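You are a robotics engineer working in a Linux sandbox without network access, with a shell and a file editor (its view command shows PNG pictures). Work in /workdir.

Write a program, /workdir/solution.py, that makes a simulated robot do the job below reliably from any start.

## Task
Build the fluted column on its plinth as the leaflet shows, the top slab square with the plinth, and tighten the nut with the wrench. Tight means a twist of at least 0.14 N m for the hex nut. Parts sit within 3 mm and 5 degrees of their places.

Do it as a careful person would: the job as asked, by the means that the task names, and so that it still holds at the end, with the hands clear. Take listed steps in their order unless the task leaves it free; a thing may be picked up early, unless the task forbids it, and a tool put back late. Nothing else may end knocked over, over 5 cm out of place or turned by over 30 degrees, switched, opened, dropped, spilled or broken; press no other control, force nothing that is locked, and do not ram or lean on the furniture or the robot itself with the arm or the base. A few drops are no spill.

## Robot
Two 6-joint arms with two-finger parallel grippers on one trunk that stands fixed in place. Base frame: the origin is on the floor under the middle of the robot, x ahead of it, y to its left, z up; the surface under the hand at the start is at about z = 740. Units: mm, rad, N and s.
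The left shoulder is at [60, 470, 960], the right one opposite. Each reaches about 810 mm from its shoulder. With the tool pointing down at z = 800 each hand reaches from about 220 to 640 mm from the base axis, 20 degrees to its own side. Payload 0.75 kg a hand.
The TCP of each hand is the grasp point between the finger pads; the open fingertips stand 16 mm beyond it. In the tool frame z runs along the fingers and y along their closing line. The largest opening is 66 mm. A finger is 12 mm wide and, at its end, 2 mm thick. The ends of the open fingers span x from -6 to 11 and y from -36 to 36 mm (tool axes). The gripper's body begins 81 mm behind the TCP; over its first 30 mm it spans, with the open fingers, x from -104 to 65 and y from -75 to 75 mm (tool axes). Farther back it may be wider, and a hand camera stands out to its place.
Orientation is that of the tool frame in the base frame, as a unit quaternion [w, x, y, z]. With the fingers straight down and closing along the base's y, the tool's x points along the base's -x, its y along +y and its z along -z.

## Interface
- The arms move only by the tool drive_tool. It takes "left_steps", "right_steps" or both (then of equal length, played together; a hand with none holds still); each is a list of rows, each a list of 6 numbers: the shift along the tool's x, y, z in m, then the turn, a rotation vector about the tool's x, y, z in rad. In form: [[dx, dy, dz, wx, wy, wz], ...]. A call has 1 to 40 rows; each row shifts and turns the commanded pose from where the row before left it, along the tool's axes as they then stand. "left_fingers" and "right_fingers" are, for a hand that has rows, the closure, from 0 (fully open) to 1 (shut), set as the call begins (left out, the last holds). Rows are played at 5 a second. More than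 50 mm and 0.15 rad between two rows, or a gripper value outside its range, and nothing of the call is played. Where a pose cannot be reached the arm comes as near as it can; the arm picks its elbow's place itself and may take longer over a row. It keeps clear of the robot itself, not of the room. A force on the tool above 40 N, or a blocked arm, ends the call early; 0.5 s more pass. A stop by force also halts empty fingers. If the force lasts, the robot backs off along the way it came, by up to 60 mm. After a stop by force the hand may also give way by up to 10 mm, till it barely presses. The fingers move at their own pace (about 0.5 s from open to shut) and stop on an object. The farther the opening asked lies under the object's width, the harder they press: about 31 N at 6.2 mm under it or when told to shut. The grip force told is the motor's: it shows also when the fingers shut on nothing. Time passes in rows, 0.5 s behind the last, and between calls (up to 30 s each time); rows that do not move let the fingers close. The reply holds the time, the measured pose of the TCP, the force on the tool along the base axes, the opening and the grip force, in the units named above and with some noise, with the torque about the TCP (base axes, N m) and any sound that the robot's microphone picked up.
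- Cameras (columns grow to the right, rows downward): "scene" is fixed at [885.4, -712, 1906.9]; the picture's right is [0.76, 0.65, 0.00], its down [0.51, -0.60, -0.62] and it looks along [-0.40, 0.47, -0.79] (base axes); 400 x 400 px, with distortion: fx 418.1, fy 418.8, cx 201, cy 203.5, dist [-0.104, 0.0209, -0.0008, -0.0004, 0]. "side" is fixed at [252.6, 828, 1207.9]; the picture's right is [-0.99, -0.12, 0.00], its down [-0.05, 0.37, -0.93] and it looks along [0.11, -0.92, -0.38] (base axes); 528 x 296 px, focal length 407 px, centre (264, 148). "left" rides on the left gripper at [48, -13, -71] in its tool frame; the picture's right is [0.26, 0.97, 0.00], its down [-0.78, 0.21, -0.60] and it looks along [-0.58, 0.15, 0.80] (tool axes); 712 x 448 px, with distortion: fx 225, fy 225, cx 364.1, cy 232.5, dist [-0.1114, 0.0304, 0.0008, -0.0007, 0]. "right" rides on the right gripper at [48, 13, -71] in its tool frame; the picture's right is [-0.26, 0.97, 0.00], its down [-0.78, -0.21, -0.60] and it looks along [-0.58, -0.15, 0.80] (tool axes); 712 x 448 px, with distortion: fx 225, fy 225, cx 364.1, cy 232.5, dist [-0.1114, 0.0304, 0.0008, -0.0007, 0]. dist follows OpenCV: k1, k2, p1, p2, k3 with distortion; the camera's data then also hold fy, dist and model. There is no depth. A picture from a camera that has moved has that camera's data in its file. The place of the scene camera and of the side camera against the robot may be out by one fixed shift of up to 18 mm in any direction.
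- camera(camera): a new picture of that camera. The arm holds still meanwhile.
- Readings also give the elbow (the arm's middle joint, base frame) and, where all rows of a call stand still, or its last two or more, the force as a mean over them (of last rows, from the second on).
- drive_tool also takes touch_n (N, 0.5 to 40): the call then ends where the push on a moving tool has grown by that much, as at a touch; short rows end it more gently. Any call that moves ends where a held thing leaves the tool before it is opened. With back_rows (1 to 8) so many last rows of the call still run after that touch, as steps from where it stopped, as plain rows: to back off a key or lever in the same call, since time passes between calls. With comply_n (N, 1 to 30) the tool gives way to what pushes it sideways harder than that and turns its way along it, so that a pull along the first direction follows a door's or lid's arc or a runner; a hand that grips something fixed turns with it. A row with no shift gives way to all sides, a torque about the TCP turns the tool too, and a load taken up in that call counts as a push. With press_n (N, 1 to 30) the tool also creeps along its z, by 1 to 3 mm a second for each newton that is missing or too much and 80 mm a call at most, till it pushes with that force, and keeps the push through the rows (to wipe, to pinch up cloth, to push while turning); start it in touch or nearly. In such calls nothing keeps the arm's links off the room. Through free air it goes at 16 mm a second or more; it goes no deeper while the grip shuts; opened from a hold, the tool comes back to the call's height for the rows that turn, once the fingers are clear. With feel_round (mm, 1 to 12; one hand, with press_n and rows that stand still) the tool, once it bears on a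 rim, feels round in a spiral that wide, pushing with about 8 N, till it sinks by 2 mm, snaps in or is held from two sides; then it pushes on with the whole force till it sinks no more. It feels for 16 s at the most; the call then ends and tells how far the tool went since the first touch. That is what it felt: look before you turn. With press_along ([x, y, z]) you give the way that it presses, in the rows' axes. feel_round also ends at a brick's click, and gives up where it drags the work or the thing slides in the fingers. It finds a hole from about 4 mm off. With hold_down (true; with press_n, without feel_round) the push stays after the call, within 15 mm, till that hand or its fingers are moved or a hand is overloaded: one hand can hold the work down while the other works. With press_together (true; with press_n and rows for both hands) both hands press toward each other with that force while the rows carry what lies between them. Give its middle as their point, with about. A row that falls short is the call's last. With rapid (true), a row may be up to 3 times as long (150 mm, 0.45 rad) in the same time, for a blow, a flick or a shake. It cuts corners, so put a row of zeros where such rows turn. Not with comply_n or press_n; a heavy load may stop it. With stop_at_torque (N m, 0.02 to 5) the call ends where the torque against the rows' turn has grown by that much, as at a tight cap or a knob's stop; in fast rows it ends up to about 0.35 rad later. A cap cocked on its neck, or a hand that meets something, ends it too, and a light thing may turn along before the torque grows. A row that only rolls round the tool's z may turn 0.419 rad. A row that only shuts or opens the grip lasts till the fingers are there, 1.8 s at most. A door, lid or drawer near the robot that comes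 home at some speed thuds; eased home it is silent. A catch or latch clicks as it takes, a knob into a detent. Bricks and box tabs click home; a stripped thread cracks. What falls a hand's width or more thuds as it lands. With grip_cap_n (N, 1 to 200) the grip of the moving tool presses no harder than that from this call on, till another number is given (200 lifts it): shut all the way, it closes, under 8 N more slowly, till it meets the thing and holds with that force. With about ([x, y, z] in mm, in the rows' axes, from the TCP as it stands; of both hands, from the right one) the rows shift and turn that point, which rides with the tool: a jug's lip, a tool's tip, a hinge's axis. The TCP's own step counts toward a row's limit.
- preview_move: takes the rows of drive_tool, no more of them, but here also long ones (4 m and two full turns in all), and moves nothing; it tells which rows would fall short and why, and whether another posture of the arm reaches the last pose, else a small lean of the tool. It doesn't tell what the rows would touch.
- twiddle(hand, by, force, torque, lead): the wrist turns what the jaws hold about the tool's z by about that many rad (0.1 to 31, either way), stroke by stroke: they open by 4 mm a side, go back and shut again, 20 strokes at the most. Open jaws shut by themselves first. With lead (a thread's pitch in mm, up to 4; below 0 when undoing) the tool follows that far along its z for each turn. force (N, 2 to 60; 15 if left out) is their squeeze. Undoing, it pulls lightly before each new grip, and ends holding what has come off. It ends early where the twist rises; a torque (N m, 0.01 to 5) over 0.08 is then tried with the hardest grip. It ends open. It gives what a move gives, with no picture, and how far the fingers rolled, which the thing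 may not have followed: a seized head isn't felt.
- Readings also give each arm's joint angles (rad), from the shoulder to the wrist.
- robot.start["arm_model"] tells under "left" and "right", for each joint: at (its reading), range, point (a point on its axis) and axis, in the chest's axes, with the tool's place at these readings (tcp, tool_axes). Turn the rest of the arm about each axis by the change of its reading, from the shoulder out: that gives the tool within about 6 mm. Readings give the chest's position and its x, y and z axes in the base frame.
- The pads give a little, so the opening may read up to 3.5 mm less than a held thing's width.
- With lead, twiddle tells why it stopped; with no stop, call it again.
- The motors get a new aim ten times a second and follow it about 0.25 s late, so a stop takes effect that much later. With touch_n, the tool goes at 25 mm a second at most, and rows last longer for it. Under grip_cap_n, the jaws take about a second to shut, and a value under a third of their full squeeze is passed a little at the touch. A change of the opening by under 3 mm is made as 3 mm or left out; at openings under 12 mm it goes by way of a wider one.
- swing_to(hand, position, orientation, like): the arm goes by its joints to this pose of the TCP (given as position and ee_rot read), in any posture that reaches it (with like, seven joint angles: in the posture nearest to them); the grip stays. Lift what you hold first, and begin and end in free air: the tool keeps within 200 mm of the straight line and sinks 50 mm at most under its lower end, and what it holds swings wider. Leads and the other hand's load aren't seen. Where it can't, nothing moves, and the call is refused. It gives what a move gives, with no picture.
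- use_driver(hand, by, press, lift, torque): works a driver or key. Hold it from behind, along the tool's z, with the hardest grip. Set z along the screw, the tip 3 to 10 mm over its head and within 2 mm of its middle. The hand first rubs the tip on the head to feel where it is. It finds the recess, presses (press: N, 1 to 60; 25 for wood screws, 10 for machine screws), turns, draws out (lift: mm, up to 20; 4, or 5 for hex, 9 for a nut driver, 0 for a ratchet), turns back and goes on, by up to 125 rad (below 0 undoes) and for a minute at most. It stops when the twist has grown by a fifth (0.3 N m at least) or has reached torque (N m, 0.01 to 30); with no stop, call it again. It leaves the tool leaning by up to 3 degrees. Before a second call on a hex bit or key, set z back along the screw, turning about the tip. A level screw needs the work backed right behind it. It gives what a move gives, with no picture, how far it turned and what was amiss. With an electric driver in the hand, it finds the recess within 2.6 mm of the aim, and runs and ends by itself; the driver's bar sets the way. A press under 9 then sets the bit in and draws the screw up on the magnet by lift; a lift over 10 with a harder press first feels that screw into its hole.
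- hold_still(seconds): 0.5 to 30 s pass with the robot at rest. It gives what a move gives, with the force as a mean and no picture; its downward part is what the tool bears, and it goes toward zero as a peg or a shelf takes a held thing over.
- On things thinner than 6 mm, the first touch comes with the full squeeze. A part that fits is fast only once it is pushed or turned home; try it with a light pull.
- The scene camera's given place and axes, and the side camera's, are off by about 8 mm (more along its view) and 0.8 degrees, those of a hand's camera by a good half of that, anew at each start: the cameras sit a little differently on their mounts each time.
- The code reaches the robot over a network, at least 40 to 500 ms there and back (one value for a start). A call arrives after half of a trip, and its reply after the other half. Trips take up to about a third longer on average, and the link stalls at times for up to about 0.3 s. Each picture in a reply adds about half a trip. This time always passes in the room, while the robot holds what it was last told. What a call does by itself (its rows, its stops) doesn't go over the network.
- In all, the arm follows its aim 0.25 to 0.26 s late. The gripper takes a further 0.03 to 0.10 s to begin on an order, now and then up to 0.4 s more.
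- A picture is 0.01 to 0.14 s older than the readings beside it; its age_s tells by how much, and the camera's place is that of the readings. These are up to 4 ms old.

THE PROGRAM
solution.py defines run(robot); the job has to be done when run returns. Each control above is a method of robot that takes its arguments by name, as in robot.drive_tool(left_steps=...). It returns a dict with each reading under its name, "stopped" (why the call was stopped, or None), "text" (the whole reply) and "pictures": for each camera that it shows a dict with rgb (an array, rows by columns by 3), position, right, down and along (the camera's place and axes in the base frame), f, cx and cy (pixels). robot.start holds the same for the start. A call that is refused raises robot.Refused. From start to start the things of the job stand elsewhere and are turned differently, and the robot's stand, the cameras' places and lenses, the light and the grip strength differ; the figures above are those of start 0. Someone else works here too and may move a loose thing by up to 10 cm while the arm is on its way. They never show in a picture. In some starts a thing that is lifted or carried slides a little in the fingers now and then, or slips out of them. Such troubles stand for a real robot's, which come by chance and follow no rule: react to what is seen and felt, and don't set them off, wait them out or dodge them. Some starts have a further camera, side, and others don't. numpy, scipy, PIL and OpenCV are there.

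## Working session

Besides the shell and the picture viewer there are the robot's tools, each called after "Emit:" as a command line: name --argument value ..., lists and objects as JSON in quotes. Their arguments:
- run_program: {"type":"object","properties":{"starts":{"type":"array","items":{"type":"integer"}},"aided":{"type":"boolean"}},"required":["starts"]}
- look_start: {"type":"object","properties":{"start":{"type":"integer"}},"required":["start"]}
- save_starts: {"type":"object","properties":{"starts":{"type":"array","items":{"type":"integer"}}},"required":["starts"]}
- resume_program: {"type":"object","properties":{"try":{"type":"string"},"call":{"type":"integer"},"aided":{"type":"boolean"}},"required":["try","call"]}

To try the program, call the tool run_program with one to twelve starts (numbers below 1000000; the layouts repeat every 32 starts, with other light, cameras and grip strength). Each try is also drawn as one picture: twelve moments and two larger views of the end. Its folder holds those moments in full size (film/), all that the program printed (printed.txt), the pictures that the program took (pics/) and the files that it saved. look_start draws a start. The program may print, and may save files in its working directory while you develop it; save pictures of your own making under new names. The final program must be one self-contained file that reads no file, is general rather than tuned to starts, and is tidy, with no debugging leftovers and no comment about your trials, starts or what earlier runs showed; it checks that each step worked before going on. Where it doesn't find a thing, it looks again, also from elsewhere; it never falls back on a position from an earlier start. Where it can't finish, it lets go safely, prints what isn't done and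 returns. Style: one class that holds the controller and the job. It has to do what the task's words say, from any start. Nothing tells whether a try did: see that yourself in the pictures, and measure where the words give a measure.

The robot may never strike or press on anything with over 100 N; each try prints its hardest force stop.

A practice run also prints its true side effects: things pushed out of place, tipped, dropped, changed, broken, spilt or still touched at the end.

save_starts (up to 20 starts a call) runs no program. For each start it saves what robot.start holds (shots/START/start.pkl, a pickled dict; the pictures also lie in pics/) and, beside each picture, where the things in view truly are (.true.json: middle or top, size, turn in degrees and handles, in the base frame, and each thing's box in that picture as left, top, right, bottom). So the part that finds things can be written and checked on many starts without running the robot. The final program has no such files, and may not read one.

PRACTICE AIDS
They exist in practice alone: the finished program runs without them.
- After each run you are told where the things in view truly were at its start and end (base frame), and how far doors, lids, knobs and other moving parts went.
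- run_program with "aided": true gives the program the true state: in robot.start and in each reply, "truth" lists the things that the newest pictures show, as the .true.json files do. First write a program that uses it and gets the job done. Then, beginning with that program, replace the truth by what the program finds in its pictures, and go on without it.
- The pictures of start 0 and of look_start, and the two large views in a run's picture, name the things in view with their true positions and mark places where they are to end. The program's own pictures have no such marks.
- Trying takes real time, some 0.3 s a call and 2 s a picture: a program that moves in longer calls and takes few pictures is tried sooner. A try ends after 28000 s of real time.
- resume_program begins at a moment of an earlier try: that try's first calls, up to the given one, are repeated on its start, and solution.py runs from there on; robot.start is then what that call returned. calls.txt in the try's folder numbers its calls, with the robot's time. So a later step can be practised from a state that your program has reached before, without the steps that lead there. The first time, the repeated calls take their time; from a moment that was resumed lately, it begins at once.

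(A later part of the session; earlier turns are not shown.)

Emit:
run_program --starts '[116,96,97,98,99,101,102,104,109,113,115,124]' --aided true

```text
start 116: the program ran to its end; ended at 1905 s after 973 calls; force stops 0; side effects: none; picture: runs/015_start116/film.png
truly, at the start (base frame, mm): fluted stave middle [591.0, 68.0, 821.0], turned 159.0 degrees; fluted stave middle [334.0, -36.0, 826.0], turned 108.0 degrees; fluted stave middle [400.0, 23.0, 821.0], turned 83.0 degrees; fluted stave middle [390.0, 250.0, 821.0], turned -142.0 degrees; fluted stave middle [275.0, 111.0, 821.0], turned -29.0 degrees; fluted stave middle [554.0, 13.0, 821.0], turned -48.0 degrees; fluted stave middle [460.0, 34.0, 821.0], turned 92.0 degrees; fluted stave middle [682.0, 131.0, 821.0], turned -131.0 degrees; base ring middle [294.0, -279.0, 750.0], turned -73.0 degrees; thin neck ring middle [317.0, -439.0, 745.0], turned 93.0 degrees; flared ring middle [503.0, -322.0, 748.0], turned 39.0 degrees; square top slab middle [480.0, -526.0, 747.0], turned -39.0 degrees; steel strap middle [453.0, -205.0, 742.0], turned 1.0 degrees; hex nut middle [335.0, -155.0, 760.0], turned -90.0 degrees; spanner middle [285.0, -60.0, 759.0], turned -90.0 degrees; column plinth middle [465.0, -110.0, 845.0], turned -90.0 degrees
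truly, at the end (base frame, mm): fluted stave middle [441.0, -86.0, 849.0], turned 134.0 degrees; fluted stave middle [465.0, -145.0, 849.0], turned -90.0 degrees; fluted stave middle [497.0, -78.0, 849.0], turned 45.0 degrees; fluted stave middle [440.0, -135.0, 849.0], turned -135.0 degrees; fluted stave middle [489.0, -134.0, 849.0], turned -45.0 degrees; fluted stave middle [497.0, -108.0, 849.0], turned 1.0 degrees; fluted stave middle [467.0, -78.0, 849.0], turned 88.0 degrees; fluted stave middle [430.0, -110.0, 849.0], turned 179.0 degrees; base ring middle [466.0, -109.0, 774.0], turned 70.0 degrees; thin neck ring middle [461.0, -114.0, 897.0], turned -11.0 degrees; flared ring middle [461.0, -114.0, 910.0], turned -77.0 degrees; square top slab middle [480.0, -526.0, 747.0], turned -39.0 degrees; steel strap middle [453.0, -205.0, 742.0], turned 1.0 degrees; hex nut middle [335.0, -155.0, 760.0], turned -90.0 degrees; column leaflet middle [715.0, -262.0, 873.0], turned -87.0 degrees; column plinth middle [465.0, -110.0, 845.0], turned -90.0 degrees
END calls 973 t 1905 cpu 96 rss 340 left ['fit the flared ring', 'fit the top slab']

start 96: the program ran to its end; ended at 1532 s after 870 calls; force stops 0; side effects: none; picture: runs/015_start96/film.png
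truly, at the start (base frame, mm): fluted stave middle [342.0, 331.0, 821.0], turned -73.0 degrees; fluted stave middle [689.0, 142.0, 821.0], turned -128.0 degrees; fluted stave middle [610.0, 189.0, 821.0], turned -12.0 degrees; fluted stave middle [578.0, 0.0, 821.0], turned -69.0 degrees; fluted stave middle [394.0, 120.0, 821.0], turned 58.0 degrees; fluted stave middle [589.0, 57.0, 821.0], turned -12.0 degrees; fluted stave middle [524.0, 129.0, 821.0], turned 25.0 degrees; fluted stave middle [222.0, 185.0, 821.0], turned -141.0 degrees; base ring middle [310.0, -182.0, 750.0], turned 168.0 degrees; thin neck ring middle [266.0, -355.0, 745.0], turned -161.0 degrees; flared ring middle [471.0, -191.0, 748.0], turned -154.0 degrees; square top slab middle [460.0, -406.0, 747.0], turned 33.0 degrees; steel strap middle [285.0, 40.0, 759.0], turned -90.0 degrees; hex nut middle [296.0, -43.0, 748.0], turned -85.0 degrees; column plinth middle [415.0, -10.0, 845.0], turned -90.0 degrees; spanner middle [235.0, 40.0, 759.0], turned -90.0 degrees
truly, at the end (base frame, mm): fluted stave middle [391.0, -35.0, 849.0], turned -134.0 degrees; fluted stave middle [390.0, 14.0, 849.0], turned 135.0 degrees; fluted stave middle [713.0, 80.0, 746.0], turned -160.0 degrees; fluted stave middle [417.0, -45.0, 849.0], turned -90.0 degrees; fluted stave middle [415.0, 26.0, 849.0], turned 92.0 degrees; fluted stave middle [452.0, -9.0, 849.0], turned 0.0 degrees; fluted stave middle [440.0, 17.0, 849.0], turned 47.0 degrees; fluted stave middle [380.0, -11.0, 849.0], turned -179.0 degrees; base ring middle [416.0, -10.0, 774.0], turned 120.0 degrees; thin neck ring middle [266.0, -355.0, 745.0], turned -161.0 degrees; flared ring middle [471.0, -191.0, 748.0], turned -154.0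 degrees; square top slab middle [460.0, -406.0, 747.0], turned 33.0 degrees; steel strap middle [285.0, 40.0, 759.0], turned -90.0 degrees; hex nut middle [296.0, -43.0, 748.0], turned -85.0 degrees
END calls 870 t 1532 cpu 227 rss 412 left ['fit the stave', 'fit the neck ring']

start 97: the program ran to its end; ended at 619 s after 431 calls; force stops 0; side effects: none; picture: runs/015_start97/film.png
truly, at the start (base frame, mm): fluted stave middle [394.0, 399.0, 821.0], turned -37.0 degrees; fluted stave middle [306.0, 589.0, 821.0], turned -93.0 degrees; fluted stave middle [271.0, 489.0, 821.0], turned -152.0 degrees; fluted stave middle [656.0, 388.0, 821.0], turned -16.0 degrees; fluted stave middle [536.0, 362.0, 821.0], turned -101.0 degrees; fluted stave middle [470.0, 342.0, 821.0], turned -105.0 degrees; fluted stave middle [236.0, 201.0, 821.0], turned -14.0 degrees; fluted stave middle [272.0, 424.0, 821.0], turned 60.0 degrees; base ring middle [332.0, -4.0, 750.0], turned 112.0 degrees; thin neck ring middle [332.0, -181.0, 745.0], turned 73.0 degrees; flared ring middle [557.0, 42.0, 748.0], turned 64.0 degrees; square top slab middle [511.0, -167.0, 747.0], turned 7.0 degrees; steel strap middle [335.0, 294.0, 759.0], turned -91.0 degrees; hex nut middle [346.0, 194.0, 753.0], turned -90.0 degrees; spanner middle [285.0, 290.0, 759.0], turned -90.0 degrees; column plinth middle [465.0, 240.0, 845.0], turned -90.0 degrees
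truly, at the end (base frame, mm): fluted stave middle [469.0, 204.0, 849.0], turned -86.0 degrees; fluted stave middle [440.0, 264.0, 849.0], turned 136.0 degrees; fluted stave middle [489.0, 265.0, 849.0], turned 46.0 degrees; fluted stave middle [656.0, 388.0, 821.0], turned -16.0 degrees; fluted stave middle [439.0, 215.0, 849.0], turned -134.0 degrees; fluted stave middle [470.0, 342.0, 821.0], turned -105.0 degrees; fluted stave middle [236.0, 201.0, 821.0], turned -14.0 degrees; fluted stave middle [272.0, 424.0, 821.0], turned 60.0 degrees; base ring middle [465.0, 239.0, 774.0], turned 167.0 degrees; thin neck ring middle [332.0, -181.0, 745.0], turned 73.0 degrees; flared ring middle [557.0, 42.0, 748.0], turned 64.0 degrees; square top slab middle [511.0, -167.0, 747.0], turned 7.0 degrees; steel strap middle [335.0, 294.0, 759.0], turned -91.0 degrees; hex nut middle [346.0, 194.0, 753.0], turned -90.0 degrees; spanner middle [285.0, 290.0, 759.0], turned -90.0 degrees; column plinth middle [465.0, 240.0, 845.0], turned -90.0 degrees
END calls 431 t 619 cpu 32 rss 328 left ['fit the stave', 'fit the neck ring']

start 98: the program ran to its end; ended at 1900 s after 919 calls; force stops 0; side effects: none; picture: runs/015_start98/film.png
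truly, at the start (base frame, mm): fluted stave middle [208.0, 210.0, 821.0], turned 121.0 degrees; fluted stave middle [215.0, 306.0, 821.0], turned 143.0 degrees; fluted stave middle [335.0, 132.0, 821.0], turned 55.0 degrees; fluted stave middle [324.0, 341.0, 821.0], turned -80.0 degrees; fluted stave middle [389.0, 361.0, 821.0], turned -47.0 degrees; fluted stave middle [570.0, 278.0, 821.0], turned 45.0 degrees; fluted stave middle [414.0, 100.0, 821.0], turned 13.0 degrees; fluted stave middle [632.0, 147.0, 821.0], turned -32.0 degrees; base ring middle [237.0, -181.0, 750.0], turned 160.0 degrees; thin neck ring middle [261.0, -366.0, 745.0], turned 56.0 degrees; flared ring middle [472.0, -202.0, 748.0], turned 103.0 degrees; square top slab middle [424.0, -360.0, 747.0], turned -109.0 degrees; steel strap middle [519.0, -31.0, 742.0], turned 72.0 degrees; hex nut middle [294.0, -43.0, 748.0], turned -88.0 degrees; column plinth middle [415.0, -10.0, 845.0], turned -90.0 degrees; spanner middle [235.0, 40.0, 759.0], turned -90.0 degrees
truly, at the end (base frame, mm): fluted stave middle [390.0, -35.0, 849.0], turned -136.0 degrees; fluted stave middle [415.0, -46.0, 849.0], turned -91.0 degrees; fluted stave middle [416.0, 25.0, 849.0], turned 89.0 degrees; fluted stave middle [380.0, -10.0, 849.0], turned 179.0 degrees; fluted stave middle [391.0, 16.0, 849.0], turned 134.0 degrees; fluted stave middle [441.0, 14.0, 849.0], turned 44.0 degrees; fluted stave middle [451.0, -11.0, 849.0], turned -1.0 degrees; fluted stave middle [440.0, -36.0, 849.0], turned -46.0 degrees; base ring middle [415.0, -10.0, 774.0], turned 65.0 degrees; thin neck ring middle [415.0, -10.0, 898.0], turned -32.0 degrees; flared ring middle [415.0, -11.0, 911.0], turned -163.0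 degrees; square top slab middle [415.0, -11.0, 926.0], turned -2.0 degrees; steel strap middle [416.0, -11.0, 935.0], turned 88.0 degrees; spanner middle [234.0, 41.0, 759.0], turned -90.0 degrees; column plinth middle [415.0, -10.0, 845.0], turned -91.0 degrees
END calls 919 t 1900 cpu 74 rss 397 left []

start 99: the program ran to its end; ended at 523 s after 337 calls; force stops 0; side effects: none; picture: runs/015_start99/film.png
truly, at the start (base frame, mm): fluted stave middle [231.0, 298.0, 821.0], turned -49.0 degrees; fluted stave middle [628.0, 293.0, 821.0], turned -159.0 degrees; fluted stave middle [423.0, 470.0, 821.0], turned -44.0 degrees; fluted stave middle [522.0, 181.0, 821.0], turned -56.0 degrees; fluted stave middle [202.0, 364.0, 821.0], turned -16.0 degrees; fluted stave middle [446.0, 221.0, 821.0], turned 27.0 degrees; fluted stave middle [582.0, 3.0, 821.0], turned -161.0 degrees; fluted stave middle [333.0, 432.0, 821.0], turned 157.0 degrees; base ring middle [298.0, -71.0, 750.0], turned -162.0 degrees; thin neck ring middle [280.0, -293.0, 745.0], turned -64.0 degrees; flared ring middle [506.0, -105.0, 748.0], turned -153.0 degrees; square top slab middle [475.0, -356.0, 747.0], turned -6.0 degrees; steel strap middle [355.0, 222.0, 742.0], turned 139.0 degrees; hex nut middle [290.0, 59.0, 748.0], turned -94.0 degrees; column plinth middle [415.0, 90.0, 845.0], turned -90.0 degrees; spanner middle [235.0, 140.0, 759.0], turned -90.0 degrees
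truly, at the end (base frame, mm): fluted stave middle [450.0, 90.0, 849.0], turned 0.0 degrees; fluted stave middle [628.0, 293.0, 821.0], turned -159.0 degrees; fluted stave middle [423.0, 470.0, 821.0], turned -44.0 degrees; fluted stave middle [522.0, 181.0, 821.0], turned -56.0 degrees; fluted stave middle [391.0, 64.0, 849.0], turned -135.0 degrees; fluted stave middle [446.0, 221.0, 821.0], turned 27.0 degrees; fluted stave middle [582.0, 3.0, 821.0], turned -161.0 degrees; fluted stave middle [416.0, 125.0, 849.0], turned 89.0 degrees; base ring middle [415.0, 89.0, 774.0], turned -142.0 degrees; thin neck ring middle [280.0, -293.0, 745.0], turned -64.0 degrees; flared ring middle [506.0, -105.0, 748.0], turned -153.0 degrees; square top slab middle [475.0, -356.0, 747.0], turned -6.0 degrees; steel strap middle [355.0, 222.0, 742.0], turned 139.0 degrees; spanner middle [235.0, 140.0, 759.0], turned -90.0 degrees
END calls 337 t 523 cpu 29 rss 327 left ['fit the stave', 'fit the neck ring']

start 101: the program ran to its end; ended at 1421 s after 851 calls; force stops 0; side effects: none; picture: runs/015_start101/film.png
truly, at the start (base frame, mm): fluted stave middle [348.0, 50.0, 821.0], turned 175.0 degrees; fluted stave middle [303.0, 59.0, 826.0], turned -78.0 degrees; fluted stave middle [476.0, 331.0, 821.0], turned -27.0 degrees; fluted stave middle [499.0, 51.0, 821.0], turned 118.0 degrees; fluted stave middle [215.0, 178.0, 821.0], turned -71.0 degrees; fluted stave middle [398.0, -182.0, 821.0], turned 163.0 degrees; fluted stave middle [567.0, 122.0, 821.0], turned -60.0 degrees; fluted stave middle [549.0, -136.0, 821.0], turned 175.0 degrees; base ring middle [261.0, -228.0, 750.0], turned -102.0 degrees; thin neck ring middle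 [310.0, -439.0, 745.0], turned -81.0 degrees; flared ring middle [514.0, -242.0, 748.0], turned -75.0 degrees; square top slab middle [457.0, -464.0, 747.0], turned 2.0 degrees; steel strap middle [368.0, -294.0, 742.0], turned -100.0 degrees; hex nut middle [290.0, -89.0, 748.0], turned -69.0 degrees; spanner middle [235.0, -10.0, 759.0], turned -90.0 degrees; column plinth middle [415.0, -60.0, 845.0], turned -90.0 degrees
truly, at the end (base frame, mm): fluted stave middle [379.0, -59.0, 849.0], turned 179.0 degrees; fluted stave middle [414.0, -95.0, 849.0], turned -91.0 degrees; fluted stave middle [441.0, -35.0, 849.0], turned 44.0 degrees; fluted stave middle [416.0, -24.0, 849.0], turned 89.0 degrees; fluted stave middle [450.0, -60.0, 849.0], turned -1.0 degrees; fluted stave middle [391.0, -34.0, 849.0], turned 134.0 degrees; fluted stave middle [389.0, -84.0, 849.0], turned -136.0 degrees; fluted stave middle [439.0, -85.0, 849.0], turned -47.0 degrees; base ring middle [415.0, -60.0, 774.0], turned 104.0 degrees; thin neck ring middle [415.0, -60.0, 898.0], turned -142.0 degrees; flared ring middle [415.0, -59.0, 911.0], turned -143.0 degrees; square top slab middle [414.0, -59.0, 926.0], turned 0.0 degrees; steel strap middle [414.0, -59.0, 935.0], turned 89.0 degrees; hex nut middle [415.0, -60.0, 941.0], turned -89.0 degrees
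END calls 851 t 1421 cpu 66 rss 334 left []

start 102: the program ran to its end; ended at 1708 s after 942 calls; force stops 0; side effects: column stave7 on the floor; picture: runs/015_start102/film.png
truly, at the start (base frame, mm): fluted stave middle [500.0, 107.0, 821.0], turned -117.0 degrees; fluted stave middle [426.0, 345.0, 821.0], turned -17.0 degrees; fluted stave middle [665.0, -8.0, 821.0], turned -114.0 degrees; fluted stave middle [652.0, 326.0, 821.0], turned 109.0 degrees; fluted stave middle [781.0, 202.0, 821.0], turned 171.0 degrees; fluted stave middle [639.0, 104.0, 821.0], turned 131.0 degrees; fluted stave middle [310.0, 252.0, 821.0], turned -135.0 degrees; fluted stave middle [629.0, 50.0, 821.0], turned -14.0 degrees; base ring middle [332.0, -219.0, 750.0], turned 137.0 degrees; thin neck ring middle [352.0, -402.0, 745.0], turned -102.0 degrees; flared ring middle [549.0, -193.0, 748.0], turned -143.0 degrees; square top slab middle [505.0, -376.0, 747.0], turned -164.0 degrees; steel strap middle [519.0, -228.0, 758.0], turned -120.0 degrees; hex nut middle [388.0, -28.0, 748.0], turned -80.0 degrees; spanner middle [335.0, 40.0, 759.0], turned -90.0 degrees; column plinth middle [515.0, -10.0, 845.0], turned -90.0 degrees
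truly, at the end (base frame, mm): fluted stave middle [493.0, -39.0, 849.0], turned -129.0 degrees; fluted stave middle [541.0, 14.0, 849.0], turned 45.0 degrees; fluted stave middle [550.0, -11.0, 849.0], turned -1.0 degrees; fluted stave middle [514.0, 25.0, 849.0], turned 91.0 degrees; fluted stave middle [672.0, 221.0, 746.0], turned 172.0 degrees; fluted stave middle [488.0, 13.0, 849.0], turned 136.0 degrees; fluted stave middle [479.0, -13.0, 849.0], turned -179.0 degrees; fluted stave middle [217.0, -139.0, 43.0], turned -34.0 degrees; base ring middle [514.0, -10.0, 774.0], turned -155.0 degrees; thin neck ring middle [352.0, -402.0, 745.0], turned -102.0 degrees; flared ring middle [549.0, -193.0, 748.0], turned -143.0 degrees; square top slab middle [505.0, -376.0, 747.0], turned -164.0 degrees; steel strap middle [519.0, -228.0, 758.0], turned -120.0 degrees; hex nut middle [388.0, -28.0, 748.0], turned -80.0 degrees
END calls 942 t 1708 cpu 221 rss 384 left ['fit the stave', 'fit the neck ring']

start 104: the program ran to its end; ended at 1198 s after 800 calls; force stops 0; side effects: none; picture: runs/015_start104/film.png
truly, at the start (base frame, mm): fluted stave middle [598.0, 137.0, 821.0], turned 168.0 degrees; fluted stave middle [233.0, -5.0, 821.0], turned -40.0 degrees; fluted stave middle [306.0, 372.0, 821.0], turned 95.0 degrees; fluted stave middle [375.0, 191.0, 821.0], turned 28.0 degrees; fluted stave middle [445.0, 183.0, 821.0], turned -73.0 degrees; fluted stave middle [419.0, 443.0, 821.0], turned -43.0 degrees; fluted stave middle [591.0, 87.0, 821.0], turned -42.0 degrees; fluted stave middle [493.0, 200.0, 821.0], turned 44.0 degrees; base ring middle [288.0, -129.0, 750.0], turned 121.0 degrees; thin neck ring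 middle [328.0, -280.0, 745.0], turned -90.0 degrees; flared ring middle [484.0, -158.0, 748.0], turned 142.0 degrees; square top slab middle [482.0, -340.0, 747.0], turned -174.0 degrees; steel strap middle [371.0, 136.0, 755.0], turned 6.0 degrees; hex nut middle [345.0, 16.0, 748.0], turned -86.0 degrees; spanner middle [285.0, 90.0, 759.0], turned -90.0 degrees; column plinth middle [465.0, 40.0, 845.0], turned -90.0 degrees
truly, at the end (base frame, mm): fluted stave middle [442.0, 64.0, 849.0], turned 135.0 degrees; fluted stave middle [498.0, 41.0, 849.0], turned 1.0 degrees; fluted stave middle [430.0, 39.0, 849.0], turned -180.0 degrees; fluted stave middle [466.0, 76.0, 849.0], turned 90.0 degrees; fluted stave middle [440.0, 15.0, 849.0], turned -135.0 degrees; fluted stave middle [465.0, 5.0, 849.0], turned -90.0 degrees; fluted stave middle [490.0, 15.0, 849.0], turned -45.0 degrees; fluted stave middle [491.0, 67.0, 849.0], turned 46.0 degrees; base ring middle [466.0, 40.0, 774.0], turned 55.0 degrees; thin neck ring middle [462.0, 34.0, 918.0], turned -146.0 degrees; flared ring middle [484.0, -158.0, 748.0], turned 142.0 degrees; square top slab middle [482.0, -340.0, 747.0], turned -174.0 degrees; steel strap middle [372.0, 136.0, 755.0], turned 6.0 degrees; hex nut middle [345.0, 16.0, 748.0], turned -86.0 degrees
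END calls 800 t 1198 cpu 89 rss 344 left ['fit the neck ring', 'fit the flared ring']

start 109: the program ran to its end; ended at 1546 s after 969 calls; force stops 0; side effects: none; picture: runs/015_start109/film.png
truly, at the start (base frame, mm): fluted stave middle [645.0, 226.0, 821.0], turned -12.0 degrees; fluted stave middle [454.0, 154.0, 821.0], turned -54.0 degrees; fluted stave middle [268.0, 354.0, 821.0], turned 12.0 degrees; fluted stave middle [589.0, 90.0, 821.0], turned 133.0 degrees; fluted stave middle [262.0, 293.0, 821.0], turned 91.0 degrees; fluted stave middle [599.0, 140.0, 821.0], turned -82.0 degrees; fluted stave middle [582.0, 21.0, 821.0], turned -17.0 degrees; fluted stave middle [501.0, 157.0, 821.0], turned 147.0 degrees; base ring middle [332.0, -173.0, 750.0], turned 19.0 degrees; thin neck ring middle [338.0, -399.0, 745.0], turned -77.0 degrees; flared ring middle [481.0, -161.0, 748.0], turned -176.0 degrees; square top slab middle [510.0, -392.0, 747.0], turned -79.0 degrees; steel strap middle [350.0, 147.0, 756.0], turned -99.0 degrees; hex nut middle [331.0, 16.0, 748.0], turned -81.0 degrees; spanner middle [285.0, 90.0, 759.0], turned -90.0 degrees; column plinth middle [465.0, 40.0, 845.0], turned -90.0 degrees
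truly, at the end (base frame, mm): fluted stave middle [489.0, 14.0, 849.0], turned -46.0 degrees; fluted stave middle [440.0, 15.0, 849.0], turned -136.0 degrees; fluted stave middle [429.0, 40.0, 849.0], turned 179.0 degrees; fluted stave middle [440.0, 66.0, 849.0], turned 134.0 degrees; fluted stave middle [466.0, 76.0, 849.0], turned 89.0 degrees; fluted stave middle [464.0, 5.0, 849.0], turned -91.0 degrees; fluted stave middle [500.0, 39.0, 849.0], turned -1.0 degrees; fluted stave middle [491.0, 64.0, 849.0], turned 44.0 degrees; base ring middle [465.0, 39.0, 774.0], turned 78.0 degrees; thin neck ring middle [465.0, 40.0, 898.0], turned -130.0 degrees; flared ring middle [465.0, 40.0, 911.0], turned -102.0 degrees; square top slab middle [464.0, 40.0, 926.0], turned -90.0 degrees; steel strap middle [464.0, 41.0, 935.0], turned -89.0 degrees
END calls 969 t 1545 cpu 62 rss 344 left []

start 113: the program ran to its end; ended at 737 s after 423 calls; force stops 0; side effects: none; picture: runs/015_start113/film.png
truly, at the start (base frame, mm): fluted stave middle [410.0, 232.0, 821.0], turned -73.0 degrees; fluted stave middle [598.0, 348.0, 821.0], turned -6.0 degrees; fluted stave middle [500.0, 174.0, 821.0], turned -71.0 degrees; fluted stave middle [641.0, 174.0, 821.0], turned 176.0 degrees; fluted stave middle [236.0, 303.0, 821.0], turned -50.0 degrees; fluted stave middle [484.0, 231.0, 821.0], turned -3.0 degrees; fluted stave middle [383.0, 448.0, 821.0], turned 102.0 degrees; fluted stave middle [305.0, 450.0, 821.0], turned -160.0 degrees; base ring middle [341.0, -92.0, 750.0], turned 14.0 degrees; thin neck ring middle [348.0, -346.0, 745.0], turned 49.0 degrees; flared ring middle [537.0, -97.0, 748.0], turned 88.0 degrees; square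 top slab middle [531.0, -238.0, 747.0], turned 177.0 degrees; steel strap middle [579.0, 154.0, 742.0], turned 76.0 degrees; hex nut middle [338.0, 56.0, 752.0], turned -106.0 degrees; spanner middle [292.0, 123.0, 759.0], turned -88.0 degrees; column plinth middle [465.0, 90.0, 845.0], turned -90.0 degrees
truly, at the end (base frame, mm): fluted stave middle [465.0, 55.0, 849.0], turned -90.0 degrees; fluted stave middle [598.0, 348.0, 821.0], turned -6.0 degrees; fluted stave middle [500.0, 174.0, 821.0], turned -71.0 degrees; fluted stave middle [641.0, 174.0, 821.0], turned 176.0 degrees; fluted stave middle [470.0, 127.0, 849.0], turned 83.0 degrees; fluted stave middle [501.0, 90.0, 849.0], turned -1.0 degrees; fluted stave middle [430.0, 90.0, 849.0], turned 179.0 degrees; fluted stave middle [441.0, 118.0, 849.0], turned 134.0 degrees; base ring middle [465.0, 91.0, 774.0], turned 101.0 degrees; thin neck ring middle [348.0, -346.0, 745.0], turned 49.0 degrees; flared ring middle [537.0, -97.0, 748.0], turned 88.0 degrees; square top slab middle [531.0, -238.0, 747.0], turned 177.0 degrees; steel strap middle [579.0, 154.0, 742.0], turned 76.0 degrees; hex nut middle [338.0, 56.0, 752.0], turned -106.0 degrees; spanner middle [292.0, 123.0, 759.0], turned -88.0 degrees
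END calls 423 t 736 cpu 31 rss 325 left ['fit the stave', 'fit the neck ring']

start 115: the program ran to its end; ended at 1166 s after 664 calls; force stops 0; side effects: none; picture: runs/015_start115/film.png
truly, at the start (base frame, mm): fluted stave middle [315.0, 219.0, 821.0], turned 34.0 degrees; fluted stave middle [284.0, 157.0, 821.0], turned -136.0 degrees; fluted stave middle [536.0, 117.0, 821.0], turned 33.0 degrees; fluted stave middle [679.0, 328.0, 821.0], turned 4.0 degrees; fluted stave middle [280.0, -181.0, 746.0], turned 136.0 degrees; fluted stave middle [683.0, 262.0, 821.0], turned 156.0 degrees; fluted stave middle [492.0, 386.0, 821.0], turned 124.0 degrees; fluted stave middle [627.0, 94.0, 821.0], turned 82.0 degrees; base ring middle [429.0, -214.0, 750.0], turned 116.0 degrees; thin neck ring middle [343.0, -411.0, 745.0], turned 34.0 degrees; flared ring middle [610.0, -212.0, 748.0], turned 177.0 degrees; square top slab middle [493.0, -404.0, 747.0], turned -172.0 degrees; steel strap middle [392.0, 63.0, 757.0], turned 97.0 degrees; hex nut middle [390.0, -12.0, 748.0], turned -91.0 degrees; spanner middle [335.0, 40.0, 759.0], turned -90.0 degrees; column plinth middle [515.0, -10.0, 845.0], turned -90.0 degrees
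truly, at the end (base frame, mm): fluted stave middle [421.0, 97.0, 781.0], turned 0.0 degrees; fluted stave middle [414.0, 63.0, 768.0], turned -16.0 degrees; fluted stave middle [621.0, 144.0, 762.0], turned 84.0 degrees; fluted stave middle [679.0, 328.0, 821.0], turned 4.0 degrees; fluted stave middle [599.0, -69.0, 778.0], turned -28.0 degrees; fluted stave middle [622.0, 9.0, 760.0], turned -13.0 degrees; fluted stave middle [607.0, 121.0, 753.0], turned -96.0 degrees; fluted stave middle [474.0, 130.0, 766.0], turned 58.0 degrees; base ring middle [504.0, -7.0, 784.0], turned -179.0 degrees; thin neck ring middle [343.0, -411.0, 745.0], turned 34.0 degrees; flared ring middle [610.0, -212.0, 748.0], turned 177.0 degrees; square top slab middle [493.0, -404.0, 747.0], turned -172.0 degrees; steel strap middle [392.0, 63.0, 757.0], turned 98.0 degrees; hex nut middle [390.0, -12.0, 748.0], turned -91.0 degrees
END calls 664 t 1166 cpu 139 rss 350 left ['fit the stave', 'fit the neck ring']

start 124: the program ran to its end; ended at 1127 s after 665 calls; force stops 0; side effects: none; picture: runs/015_start124/film.png
truly, at the start (base frame, mm): fluted stave middle [299.0, 427.0, 821.0], turned -121.0 degrees; fluted stave middle [261.0, 236.0, 821.0], turned -167.0 degrees; fluted stave middle [367.0, 194.0, 821.0], turned 68.0 degrees; fluted stave middle [552.0, 139.0, 821.0], turned 78.0 degrees; fluted stave middle [600.0, 247.0, 821.0], turned -6.0 degrees; fluted stave middle [393.0, 150.0, 821.0], turned 93.0 degrees; fluted stave middle [456.0, 167.0, 821.0], turned 142.0 degrees; fluted stave middle [224.0, 213.0, 821.0], turned 177.0 degrees; base ring middle [358.0, -145.0, 750.0], turned -63.0 degrees; thin neck ring middle [304.0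, -328.0, 745.0], turned 72.0 degrees; flared ring middle [517.0, -161.0, 748.0], turned 171.0 degrees; square top slab middle [480.0, -323.0, 747.0], turned -55.0 degrees; steel strap middle [620.0, 131.0, 742.0], turned -63.0 degrees; hex nut middle [335.0, -5.0, 760.0], turned -90.0 degrees; column plinth middle [465.0, 40.0, 845.0], turned -90.0 degrees; spanner middle [285.0, 90.0, 759.0], turned -90.0 degrees
truly, at the end (base frame, mm): fluted stave middle [466.0, 75.0, 849.0], turned 90.0 degrees; fluted stave middle [429.0, 40.0, 849.0], turned 180.0 degrees; fluted stave middle [441.0, 65.0, 849.0], turned 134.0 degrees; fluted stave middle [500.0, 40.0, 849.0], turned 0.0 degrees; fluted stave middle [490.0, 14.0, 849.0], turned -45.0 degrees; fluted stave middle [490.0, 65.0, 849.0], turned 45.0 degrees; fluted stave middle [464.0, 5.0, 849.0], turned -91.0 degrees; fluted stave middle [440.0, 16.0, 849.0], turned -135.0 degrees; base ring middle [465.0, 40.0, 774.0], turned -5.0 degrees; thin neck ring middle [464.0, 39.0, 922.0], turned 2.0 degrees; flared ring middle [517.0, -161.0, 748.0], turned 171.0 degrees; square top slab middle [480.0, -323.0, 747.0], turned -55.0 degrees; steel strap middle [620.0, 131.0, 742.0], turned -63.0 degrees; hex nut middle [335.0, -5.0, 760.0], turned -90.0 degrees
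END calls 665 t 1127 cpu 77 rss 345 left ['fit the neck ring', 'fit the flared ring']
```

```bash
cd /workdir && for r in runs/015_*; do echo "== $r"; grep -E "Looking again|Could not|Traceback|Error|OUT OF|~~|!!" $r/log.txt | cut -c1-170 | head -14; done
```

```text
== runs/015_start101
   !! call 341 drive_tool stopped in row 5 (right hand): the held thing left the tool; the commanded pose is now the measured one []
Looking again, because the right arm was stopped: stopped in row 5 (right hand): the held thing left the tool; the commanded pose is now the measured one.
   !! call 470 drive_tool stopped in row 5 (right hand): the held thing left the tool; the commanded pose is now the measured one []
Looking again, because the right arm was stopped: stopped in row 5 (right hand): the held thing left the tool; the commanded pose is now the measured one.
   !! call 553 drive_tool stopped in row 5 (right hand): the held thing left the tool; the commanded pose is now the measured one []
Looking again, because the right arm was stopped: stopped in row 5 (right hand): the held thing left the tool; the commanded pose is now the measured one.
== runs/015_start102
Could not fit the stave this time.
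Could not fit the stave this time.
Looking again, because the stave is not where it was expected.
Could not fit the stave this time.
Could not fit the stave this time.
Could not fit the stave this time.
   !! call 509 drive_tool stopped in row 12 (left hand): the held thing left the tool; the commanded pose is now the measured one []
Looking again, because the left arm was stopped: stopped in row 12 (left hand): the held thing left the tool; the commanded pose is now the measured one.
   ~~ call 605 heard thud
Looking again, because the stave did not stay where it was put.
Looking again, because there is no way to carry the stave.
Looking again, because there is no way to carry the stave.
Looking again, because there is no way to carry the stave.
Looking again, because there is no way to carry the stave.
== runs/015_start104
Could not fit the stave this time.
Could not fit the stave this time.
Could not fit the stave this time.
Could not fit the stave this time.
Could not fit the stave this time.
Could not fit the stave this time.
Could not fit the neck ring this time.
Looking again, because there is no way to carry the neck ring.
Looking again, because no neck ring is to be seen.
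Looking again, because there is no way to carry the neck ring.
Looking again, because there is no way to carry the neck ring.
Looking again, because no neck ring is to be seen.
Looking again, because no neck ring is to be seen.
== runs/015_start109
Could not fit the stave this time.
Could not fit the stave this time.
Could not fit the stave this time.
Could not fit the stave this time.
Could not fit the stave this time.
Could not fit the stave this time.
== runs/015_start113
Could not fit the stave this time.
Could not fit the stave this time.
Could not fit the stave this time.
Could not fit the stave this time.
Could not fit the stave this time.
Could not fit the stave this time.
Could not fit the stave this time.
Could not fit the stave this time.
Could not fit the stave this time.
== runs/015_start115
Could not fit the stave this time.
Looking again, because the stave did not stay where it was put.
   !! call 281 drive_tool None ["left hand out of reach, approached as far as the arm can: row 1 (row 1: the arm can't take that pose from this posture; short by 0.0 mm a
Looking again, because the left arm was stopped: left hand out of reach, approached as far as the arm can.
Looking again, because the stave did not stay where it was put.
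Looking again, because the stave did not stay where it was put.
Looking again, because the stave is not between the fingers.
Looking again, because the stave did not stay where it was put.
== runs/015_start116
Could not fit the stave this time.
Could not fit the stave this time.
Could not fit the stave this time.
Could not fit the stave this time.
Could not fit the stave this time.
Could not fit the stave this time.
Could not fit the stave this time.
Could not fit the neck ring this time.
Looking again, because there is no way to carry the neck ring.
Looking again, because no neck ring is to be seen.
Looking again, because no neck ring is to be seen.
Looking again, because there is no way to carry the neck ring.
Looking again, because there is no way to carry the neck ring.
Could not fit the flared ring this time.
== runs/015_start124
Could not fit the neck ring this time.
Looking again, because there is no way to carry the neck ring.
Looking again, because no neck ring is to be seen.
Looking again, because no neck ring is to be seen.
Looking again, because no neck ring is to be seen.
Looking again, because no neck ring is to be seen.
Looking again, because no neck ring is to be seen.
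== runs/015_start96
Could not fit the stave this time.
Looking again, because the stave is not between the fingers.
Looking again, because the left arm cannot reach that far.
Could not fit the stave this time.
   !! call 467 drive_tool stopped in row 15 (left hand): the held thing left the tool; the commanded pose is now the measured one []
   ~~ call 467 heard thud, thud
Looking again, because the left arm was stopped: stopped in row 15 (left hand): the held thing left the tool; the commanded pose is now the measured one.
Looking again, because there is no way to carry the stave.
Looking again, because there is no way to carry the stave.
Looking again, because there is no way to carry the stave.
Looking again, because there is no way to carry the stave.
Looking again, because there is no way to carry the stave.
Looking again, because there is no way to carry the stave.
== runs/015_start97
Could not fit the stave this time.
Could not fit the stave this time.
Could not fit the stave this time.
Could not fit the stave this time.
Could not fit the stave this time.
Could not fit the stave this time.
Could not fit the stave this time.
Could not fit the stave this time.
Could not fit the stave this time.
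Could not fit the stave this time.
Could not fit the stave this time.
== runs/015_start98
Could not fit the base ring this time.
Looking again, because there is no way to carry the base ring.
   !! call 522 drive_tool stopped in row 5 (right hand): the held thing left the tool; the commanded pose is now the measured one []
Looking again, because the right arm was stopped: stopped in row 5 (right hand): the held thing left the tool; the commanded pose is now the measured one.
   !! call 820 drive_tool stopped in row 7 (left hand): the held thing left the tool; the commanded pose is now the measured one []
OUT OF TIME
== runs/015_start99
Could not fit the stave this time.
Could not fit the stave this time.
Could not fit the stave this time.
Could not fit the stave this time.
Could not fit the stave this time.
Could not fit the stave this time.
Could not fit the stave this time.
```

```bash
cd /workdir; cut -c1-175 runs/015_start99/log.txt | head -120
```

```text
/workdir/runs/015_start99
----    0     0s cpu 0  next: ['fit the base ring'] (in doubt)
  70   113s find_workplace plinth [414.7  95.7 740.2] G [-0.3  5.7  0.2] fixtures [('leaflet', [734.0, -34.0]), ('rack', [382.0, 336.0]), ('tool board', [260.0, 124.0])]
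  70   113s take_stock 20 views fitted 1 missing [] | stave[418, 476, 822] stave[583, 10, 821] stave[625, 301, 822] stave[444, 227, 822] stave[329, 437, 821] stave[521, 188, 8
  75   135s check   base ring score 0.69 n358 moved [-0.2 -0.1 -0.7 -0.   0.   0.4]
  77   137s check   base ring score 0.65 n767 moved [ 0.   0.1  0.2 -0.   0.   0.8]
  80   142s take    base ring left w15.5 lean -30 cost 5.0 width 14.1 at [301. -67. 740.]
  84   152s gauge   score 0.54 n462 doubt [0.1 0.1 0.1] moved [ 0.9  3.3  1.6 -0.8  1.4 -3.6] local [ 0.2  0.5 -0.2]
  90   160s guide   z32.0 calls 6 off [-0.1  0.3 -0.5  0.2  0.3 -0.1] F[-4.  5.  2.]
  91   162s guide   z26.4 calls 1 off [ 0.6 -0.3  0.2 -0.1 -0.1  0.1] F[-3.  5.  3.]
  94   166s let_go  off [ 0.2 -1.2  0.1 -0.1  0.3 -0.6] TRUE [ 1.  0. 34.] r1.0 az0 yaw -143.0 tilt 0
----   94   166s cpu 16  next: ['fit the stave']
 103   179s inspect_nut score 0.60 n247 tilt 0 z 5.5 TRUE c[ 0.34  1.09 -0.67] yaw -94.0 tilt 0
 107   188s check   nut score 0.76 n78 moved [ 0.3  0.2 -0.2 -0.  -0.  -1.8]
 109   190s check   nut score 0.78 n167 moved [ 0.1 -0.4 -0.7 -0.  -0.   0.5]
 114   198s take    nut left w13.0 lean -10 cost 3.7 width 12.2 at [290.  62. 745.]
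 117   206s gauge   score 0.83 n60 doubt [0.3 0.8 1.2] moved [ 0.8  0.4 -4.2 -4.7  0.4 -0.1] local [0. 0. 0.]
 118   208s guide   z6.0 calls 1 off [ 1.3  2.  -0.1 -0.1 -0.   0.2] F[-9. -2.  1.]
 119   210s guide   z0.0 calls 1 off [ 0.7 -0.2  0.7 -0.2 -0.2  0.2] F[-6. -1.  3.]
 122   214s let_go  off [ 0.7  0.2  1.9 -1.4 -0.1 -0.6] TRUE [135. 472.   3.] r490.9 az74 yaw 30.0 tilt 0
 126   221s check   stave score 0.73 n84 moved [ 0.8  0.   0.3 -0.   0.   0.9]
 128   224s check   stave score 0.71 n192 moved [-0.3  0.6  0.8 -0.   0.   0.3]
 131   229s take    stave left w9.6 lean -20 cost 2.3 width 8.7 at [328. 437. 741.]
 134   235s gauge   score 0.65 n83 doubt [0.3 0.6 0.4] moved [-0.1  0.2  0.   0.   0.2 -0.3] local [ 0.3 -0.3  0.2]
 135   238s guide   z50.0 calls 1 off [ 0.4 -0.5 -0.9  0.2 -0.1 -0. ] F[-4.  5. -2.]
 136   239s guide   z50.0 calls 1 off [ 0.2 -0.4 -0.7  0.1 -0.1 -0. ] F[-5.  7. -1.]
 137   242s guide   z31.0 calls 1 off [ 0.8 -0.1 -0.1  0.1 -0.3  0.1] F[ 1. -2.  3.]
 140   246s let_go  off [ 0.5 -0.3  1.5 -0.4  0.1  0.1] TRUE [  1.  36. 109.] r36.0 az88 yaw 90.0 tilt 0
----  140   246s cpu 21  next: ['fit the stave']
 144   254s check   stave score 0.72 n110 moved [ 0.4 -0.1  0.3 -0.   0.  -1.9]
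 146   256s check   stave score 0.72 n237 moved [-0.   0.4  0.6 -0.   0.  -0.2]
 149   262s take    stave left w9.6 lean -30 cost 2.4 width 8.7 at [229. 301. 742.]
 152   268s gauge   score 0.66 n103 doubt [0.2 0.5 0.4] moved [ 1.   0.4  0.1  0.1 -0.3 -2.1] local [1.5 0.3 1. ]
 156   274s guide   z50.0 calls 4 off [ 0.4 -0.2 -0.5  0.1  0.  -0. ] F[ 2. -1. -4.]
 157   276s guide   z50.0 calls 1 off [-0.2  0.6 -0.1  0.2 -0.1 -0.1] F[10. -6. -0.]
 159   279s guide   z31.0 calls 2 off [ 0.1  0.9 -1.1  0.2 -0.1 -0.3] F[ 7. -4. -2.]
 162   283s let_go  off [ 0.1  0.7  1.8 -0.6 -0.2  0.4] TRUE [ 36.   0. 109.] r36.0 az0 yaw 0.0 tilt 0
----  162   283s cpu 23  next: ['fit the stave']
 166   293s check   stave score 0.56 n118 moved [-0.5 -0.7  0.4  0.  -0.  -1. ]
 168   295s check   stave score 0.60 n263 moved [ 0.1 -0.9  1.2  0.  -0.   0.4]
 172   302s take    stave left w9.6 lean -20 cost 2.6 width 8.7 at [198. 366. 742.]
 175   308s gauge   score 0.53 n131 doubt [0.3 0.5 0.4] moved [ 0.9 -0.1 -0.1  0.  -0.4 -0.1] local [ 0.8 -0.1  0.5]
 176   310s guide   z50.0 calls 1 off [-0.4 -1.1  0.2 -0.3  0.  -0.2] F[ 0. -1.  2.]
 177   311s guide   z50.0 calls 1 off [-0.6  0.3  0.6  0.1  0.2 -0.1] F[ 6. -9.  1.]
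 178   314s guide   z31.0 calls 1 off [ 0.4  0.7 -1.   0.2 -0.1 -0.1] F[ 1. -2.  3.]
 181   318s let_go  off [0.6 0.3 3.3 0.5 0.2 0.1] TRUE [-23. -27. 109.] r35.5 az-130 yaw -135.0 tilt 0
Could not fit the stave this time.
----  181   318s cpu 25  next: ['fit the stave']
 185   321s check   stave score 0.63 n116 moved [-0.5  1.2  0.4 -0.  -0.   0. ]
 187   324s check   stave score 0.61 n253 moved [-0.  -0.1 -0.2  0.  -0.   0.1]
 190   329s take    stave left w9.6 lean -20 cost 3.1 width 8.6 at [391.  69. 772.]
 193   330s gauge   score 0.54 n129 doubt [0.3 0.5 0.4] moved [-0.3  0.  -0.   0.   0.1  0.5] local [ 0.9 -0.3  0.3]
 194   333s guide   z50.0 calls 1 off [-0.1 -0.2 -0.3 -0.   0.1  0.2] F[0. 0. 3.]
 198   338s guide   z50.0 calls 4 off [-0.5 -0.4 -0.5 -0.  -0.1 -0. ] F[ 4. -5. -3.]
 199   340s guide   z31.0 calls 1 off [-0.2  0.6  0.1  0.  -0.1  0.1] F[ 2. -1.  4.]
 202   344s let_go  off [ 0.8 -0.1  3.5  0.6  0.1  0. ] TRUE [-24. -27. 109.] r36.1 az-132 yaw -135.0 tilt 0
Could not fit the stave this time.
----  202   344s cpu 26  next: ['fit the stave']
 206   348s check   stave score 0.58 n134 moved [-0.6  0.3 -0.1 -0.   0.  -0.1]
 208   350s check   stave score 0.60 n297 moved [-0.3  0.5 -0.8 -0.   0.   0.2]
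 211   356s take    stave left w9.6 lean -30 cost 3.7 width 8.6 at [391.  70. 771.]
 214   358s gauge   score 0.67 n159 doubt [0.2 0.5 0.4] moved [-0.4  0.6 -0.2  0.1  0.1  1.2] local [ 1.3 -0.2  0.4]
 215   360s guide   z50.0 calls 1 off [-0.4  0.6 -0.7  0.  -0.   0.3] F[ 1. -1.  3.]
 216   361s guide   z50.0 calls 1 off [-0.5  0.6  0.1  0.2  0.1  0.2] F[ 6. -7. -1.]
 217   364s guide   z31.0 calls 1 off [ 0.  -0.4 -0.4  0.  -0.1 -0.1] F[-1. -0.  2.]
 220   368s let_go  off [ 0.5 -0.9  3.3  0.7  0.2 -0.1] TRUE [-24. -26. 109.] r35.4 az-133 yaw -135.0 tilt 0
Could not fit the stave this time.
----  220   368s cpu 26  next: ['fit the stave']
 224   371s check   stave score 0.58 n114 moved [-0.3  1.4  0.4 -0.  -0.  -0.2]
 226   374s check   stave score 0.58 n247 moved [-0.  -0.1 -0.1 -0.  -0.   0.2]
 231   381s take    stave left w9.6 lean -20 cost 4.6 width 8.6 at [390.  70. 772.]
 234   383s gauge   score 0.57 n128 doubt [0.3 0.6 0.4] moved [-0.2  0.   0.   0.   0.   0.5] local [ 0.9 -0.4  0.4]
 236   386s guide   z50.0 calls 2 off [ 0.3  0.9  0.7  0.1 -0.2 -0.5] F[-1.  0.  2.]
 242   393s guide   z50.0 calls 6 off [-0.2  0.1 -0.5  0.   0.3 -0.3] F[ 6. -8. -0.]
 243   395s guide   z31.0 calls 1 off [ 0.2  1.   0.1 -0.   0.1  0.2] F[ 2. -2.  7.]
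 246   400s let_go  off [0.3 0.5 3.8 0.7 0.3 0.8] TRUE [-23. -27. 109.] r35.5 az-130 yaw -134.0 tilt 0
Could not fit the stave this time.
----  246   400s cpu 27  next: ['fit the stave']
 250   404s check   stave score 0.57 n72 moved [-0.4  2.5  0.3 -0.   0.   0.3]
 252   406s check   stave score 0.56 n157 moved [-0.  -0.2  0.2 -0.   0.  -0.3]
 255   411s take    stave left w9.6 lean 0 cost 5.5 width 8.7 at [392.  69. 773.]
 262   421s gauge   score 0.54 n283 doubt [0.3 0.5 0.3] moved [-0.  -0.2 -4.1 -0.7 -0.3  0.3] local [ 0.9 -0.8 -0.1]
 265   426s guide   z50.0 calls 3 off [-1.3 -0.2  0.9  0.1 -0.2 -0. ] F[ 8. -8.  1.]
 269   430s guide   z50.0 calls 4 off [ 0.6 -0.4 -0.4 -0.2  0.1 -0.2] F[ 6. -8. -1.]
 271   434s guide   z31.0 calls 2 off [ 0.8 -0.2  1.1  0.3 -0.1 -0.2] F[ 7. -8. -1.]
 274   438s let_go  off [ 0.4 -1.   4.8  0.4  0.1 -0. ] TRUE [-25. -25. 109.] r35.4 az-135 yaw -135.0 tilt 0
Could not fit the stave this time.
----  274   438s cpu 28  next: ['fit the stave']
 280   448s check   stave score 0.59 n115 moved [-0.2 -0.5 -0.1  0.   0.   0.2]
 282   450s check   stave score 0.56 n246 moved [-0.2  0.4 -1.1  0.   0.  -0. ]
 287   457s take    stave left w9.6 lean -20 cost 3.9 width 8.6 at [389.  71. 772.]
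 293   464s gauge   score 0.56 n329 doubt [0.3 0.3 0.1] moved [-7.9  9.5 -3.6  2.1  2.6  1.2] local [ 0.4 -0.  -0. ]
 297   470s guide   z50.0 calls 4 off [-0.6 -1.3  0.1 -0.1 -0.2  0.2] F[-3.  4.  1.]
 302   476s guide   z50.0 calls 5 off [-0.2  0.9  0.6 -0.1 -0.1  0.6] F[ 5. -6. -1.]
 305   480s guide   z31.0 calls 3 off [-0.3  1.   0.2  0.2 -0.   0.2] F[ 6. -6. -2.]
 308   484s let_go  off [ 0.9 -0.1  3.9  1.   0.3  0.1] TRUE [-26. -26. 109.] r36.8 az-135 yaw -135.0 tilt 0
Could not fit the stave this time.
----  308   484s cpu 29  next: ['fit the stave']
 314   492s check   stave score 0.60 n115 moved [-0.2  0.2  0.2 -0.   0.   0.3]
 316   494s check   stave score 0.60 n246 moved [ 0.1 -0.2 -0.5 -0.  -0.  -0.1]
 319   499s take    stave left w9.6 lean -20 cost 3.3 width 8.6 at [390.  70. 772.]
 322   501s gauge   score 0.57 n127 doubt [0.3 0.5 0.5] moved [-0.7 -0.3  0.2 -0.1  0.3  0.1] local [ 0.1 -0.1  0.3]
 325   506s guide   z50.0 calls 3 off [-1.  -0.7  0.   0.1  0.1 -0.2] F[ 5. -6. -2.]
 326   507s guide   z50.0 calls 1 off [ 0.2  0.4 -0.3 -0.1 -0.  -0.3] F[-6.  7. -1.]
 330   513s guide   z31.0 calls 4 off [ 0.9  0.4  0.5  0.4 -0.  -0.5] F[-0.  0.  6.]
 333   517s let_go  off [0.  0.3 4.  0.7 0.3 0.1] TRUE [-24. -26. 109.] r35.4 az-133 yaw -135.0 tilt 0
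Could not fit the stave this time.
 336   522s free_hand left
 337   523s free_hand right
Not done: fit the stave, fit the neck ring, fit the flared ring, fit the top slab, fit the strap, fit the nut, run the nut down, tighten the nut.
END calls 337 t 523 cpu 29 rss 327 left ['fit the stave', 'fit the neck ring']
```

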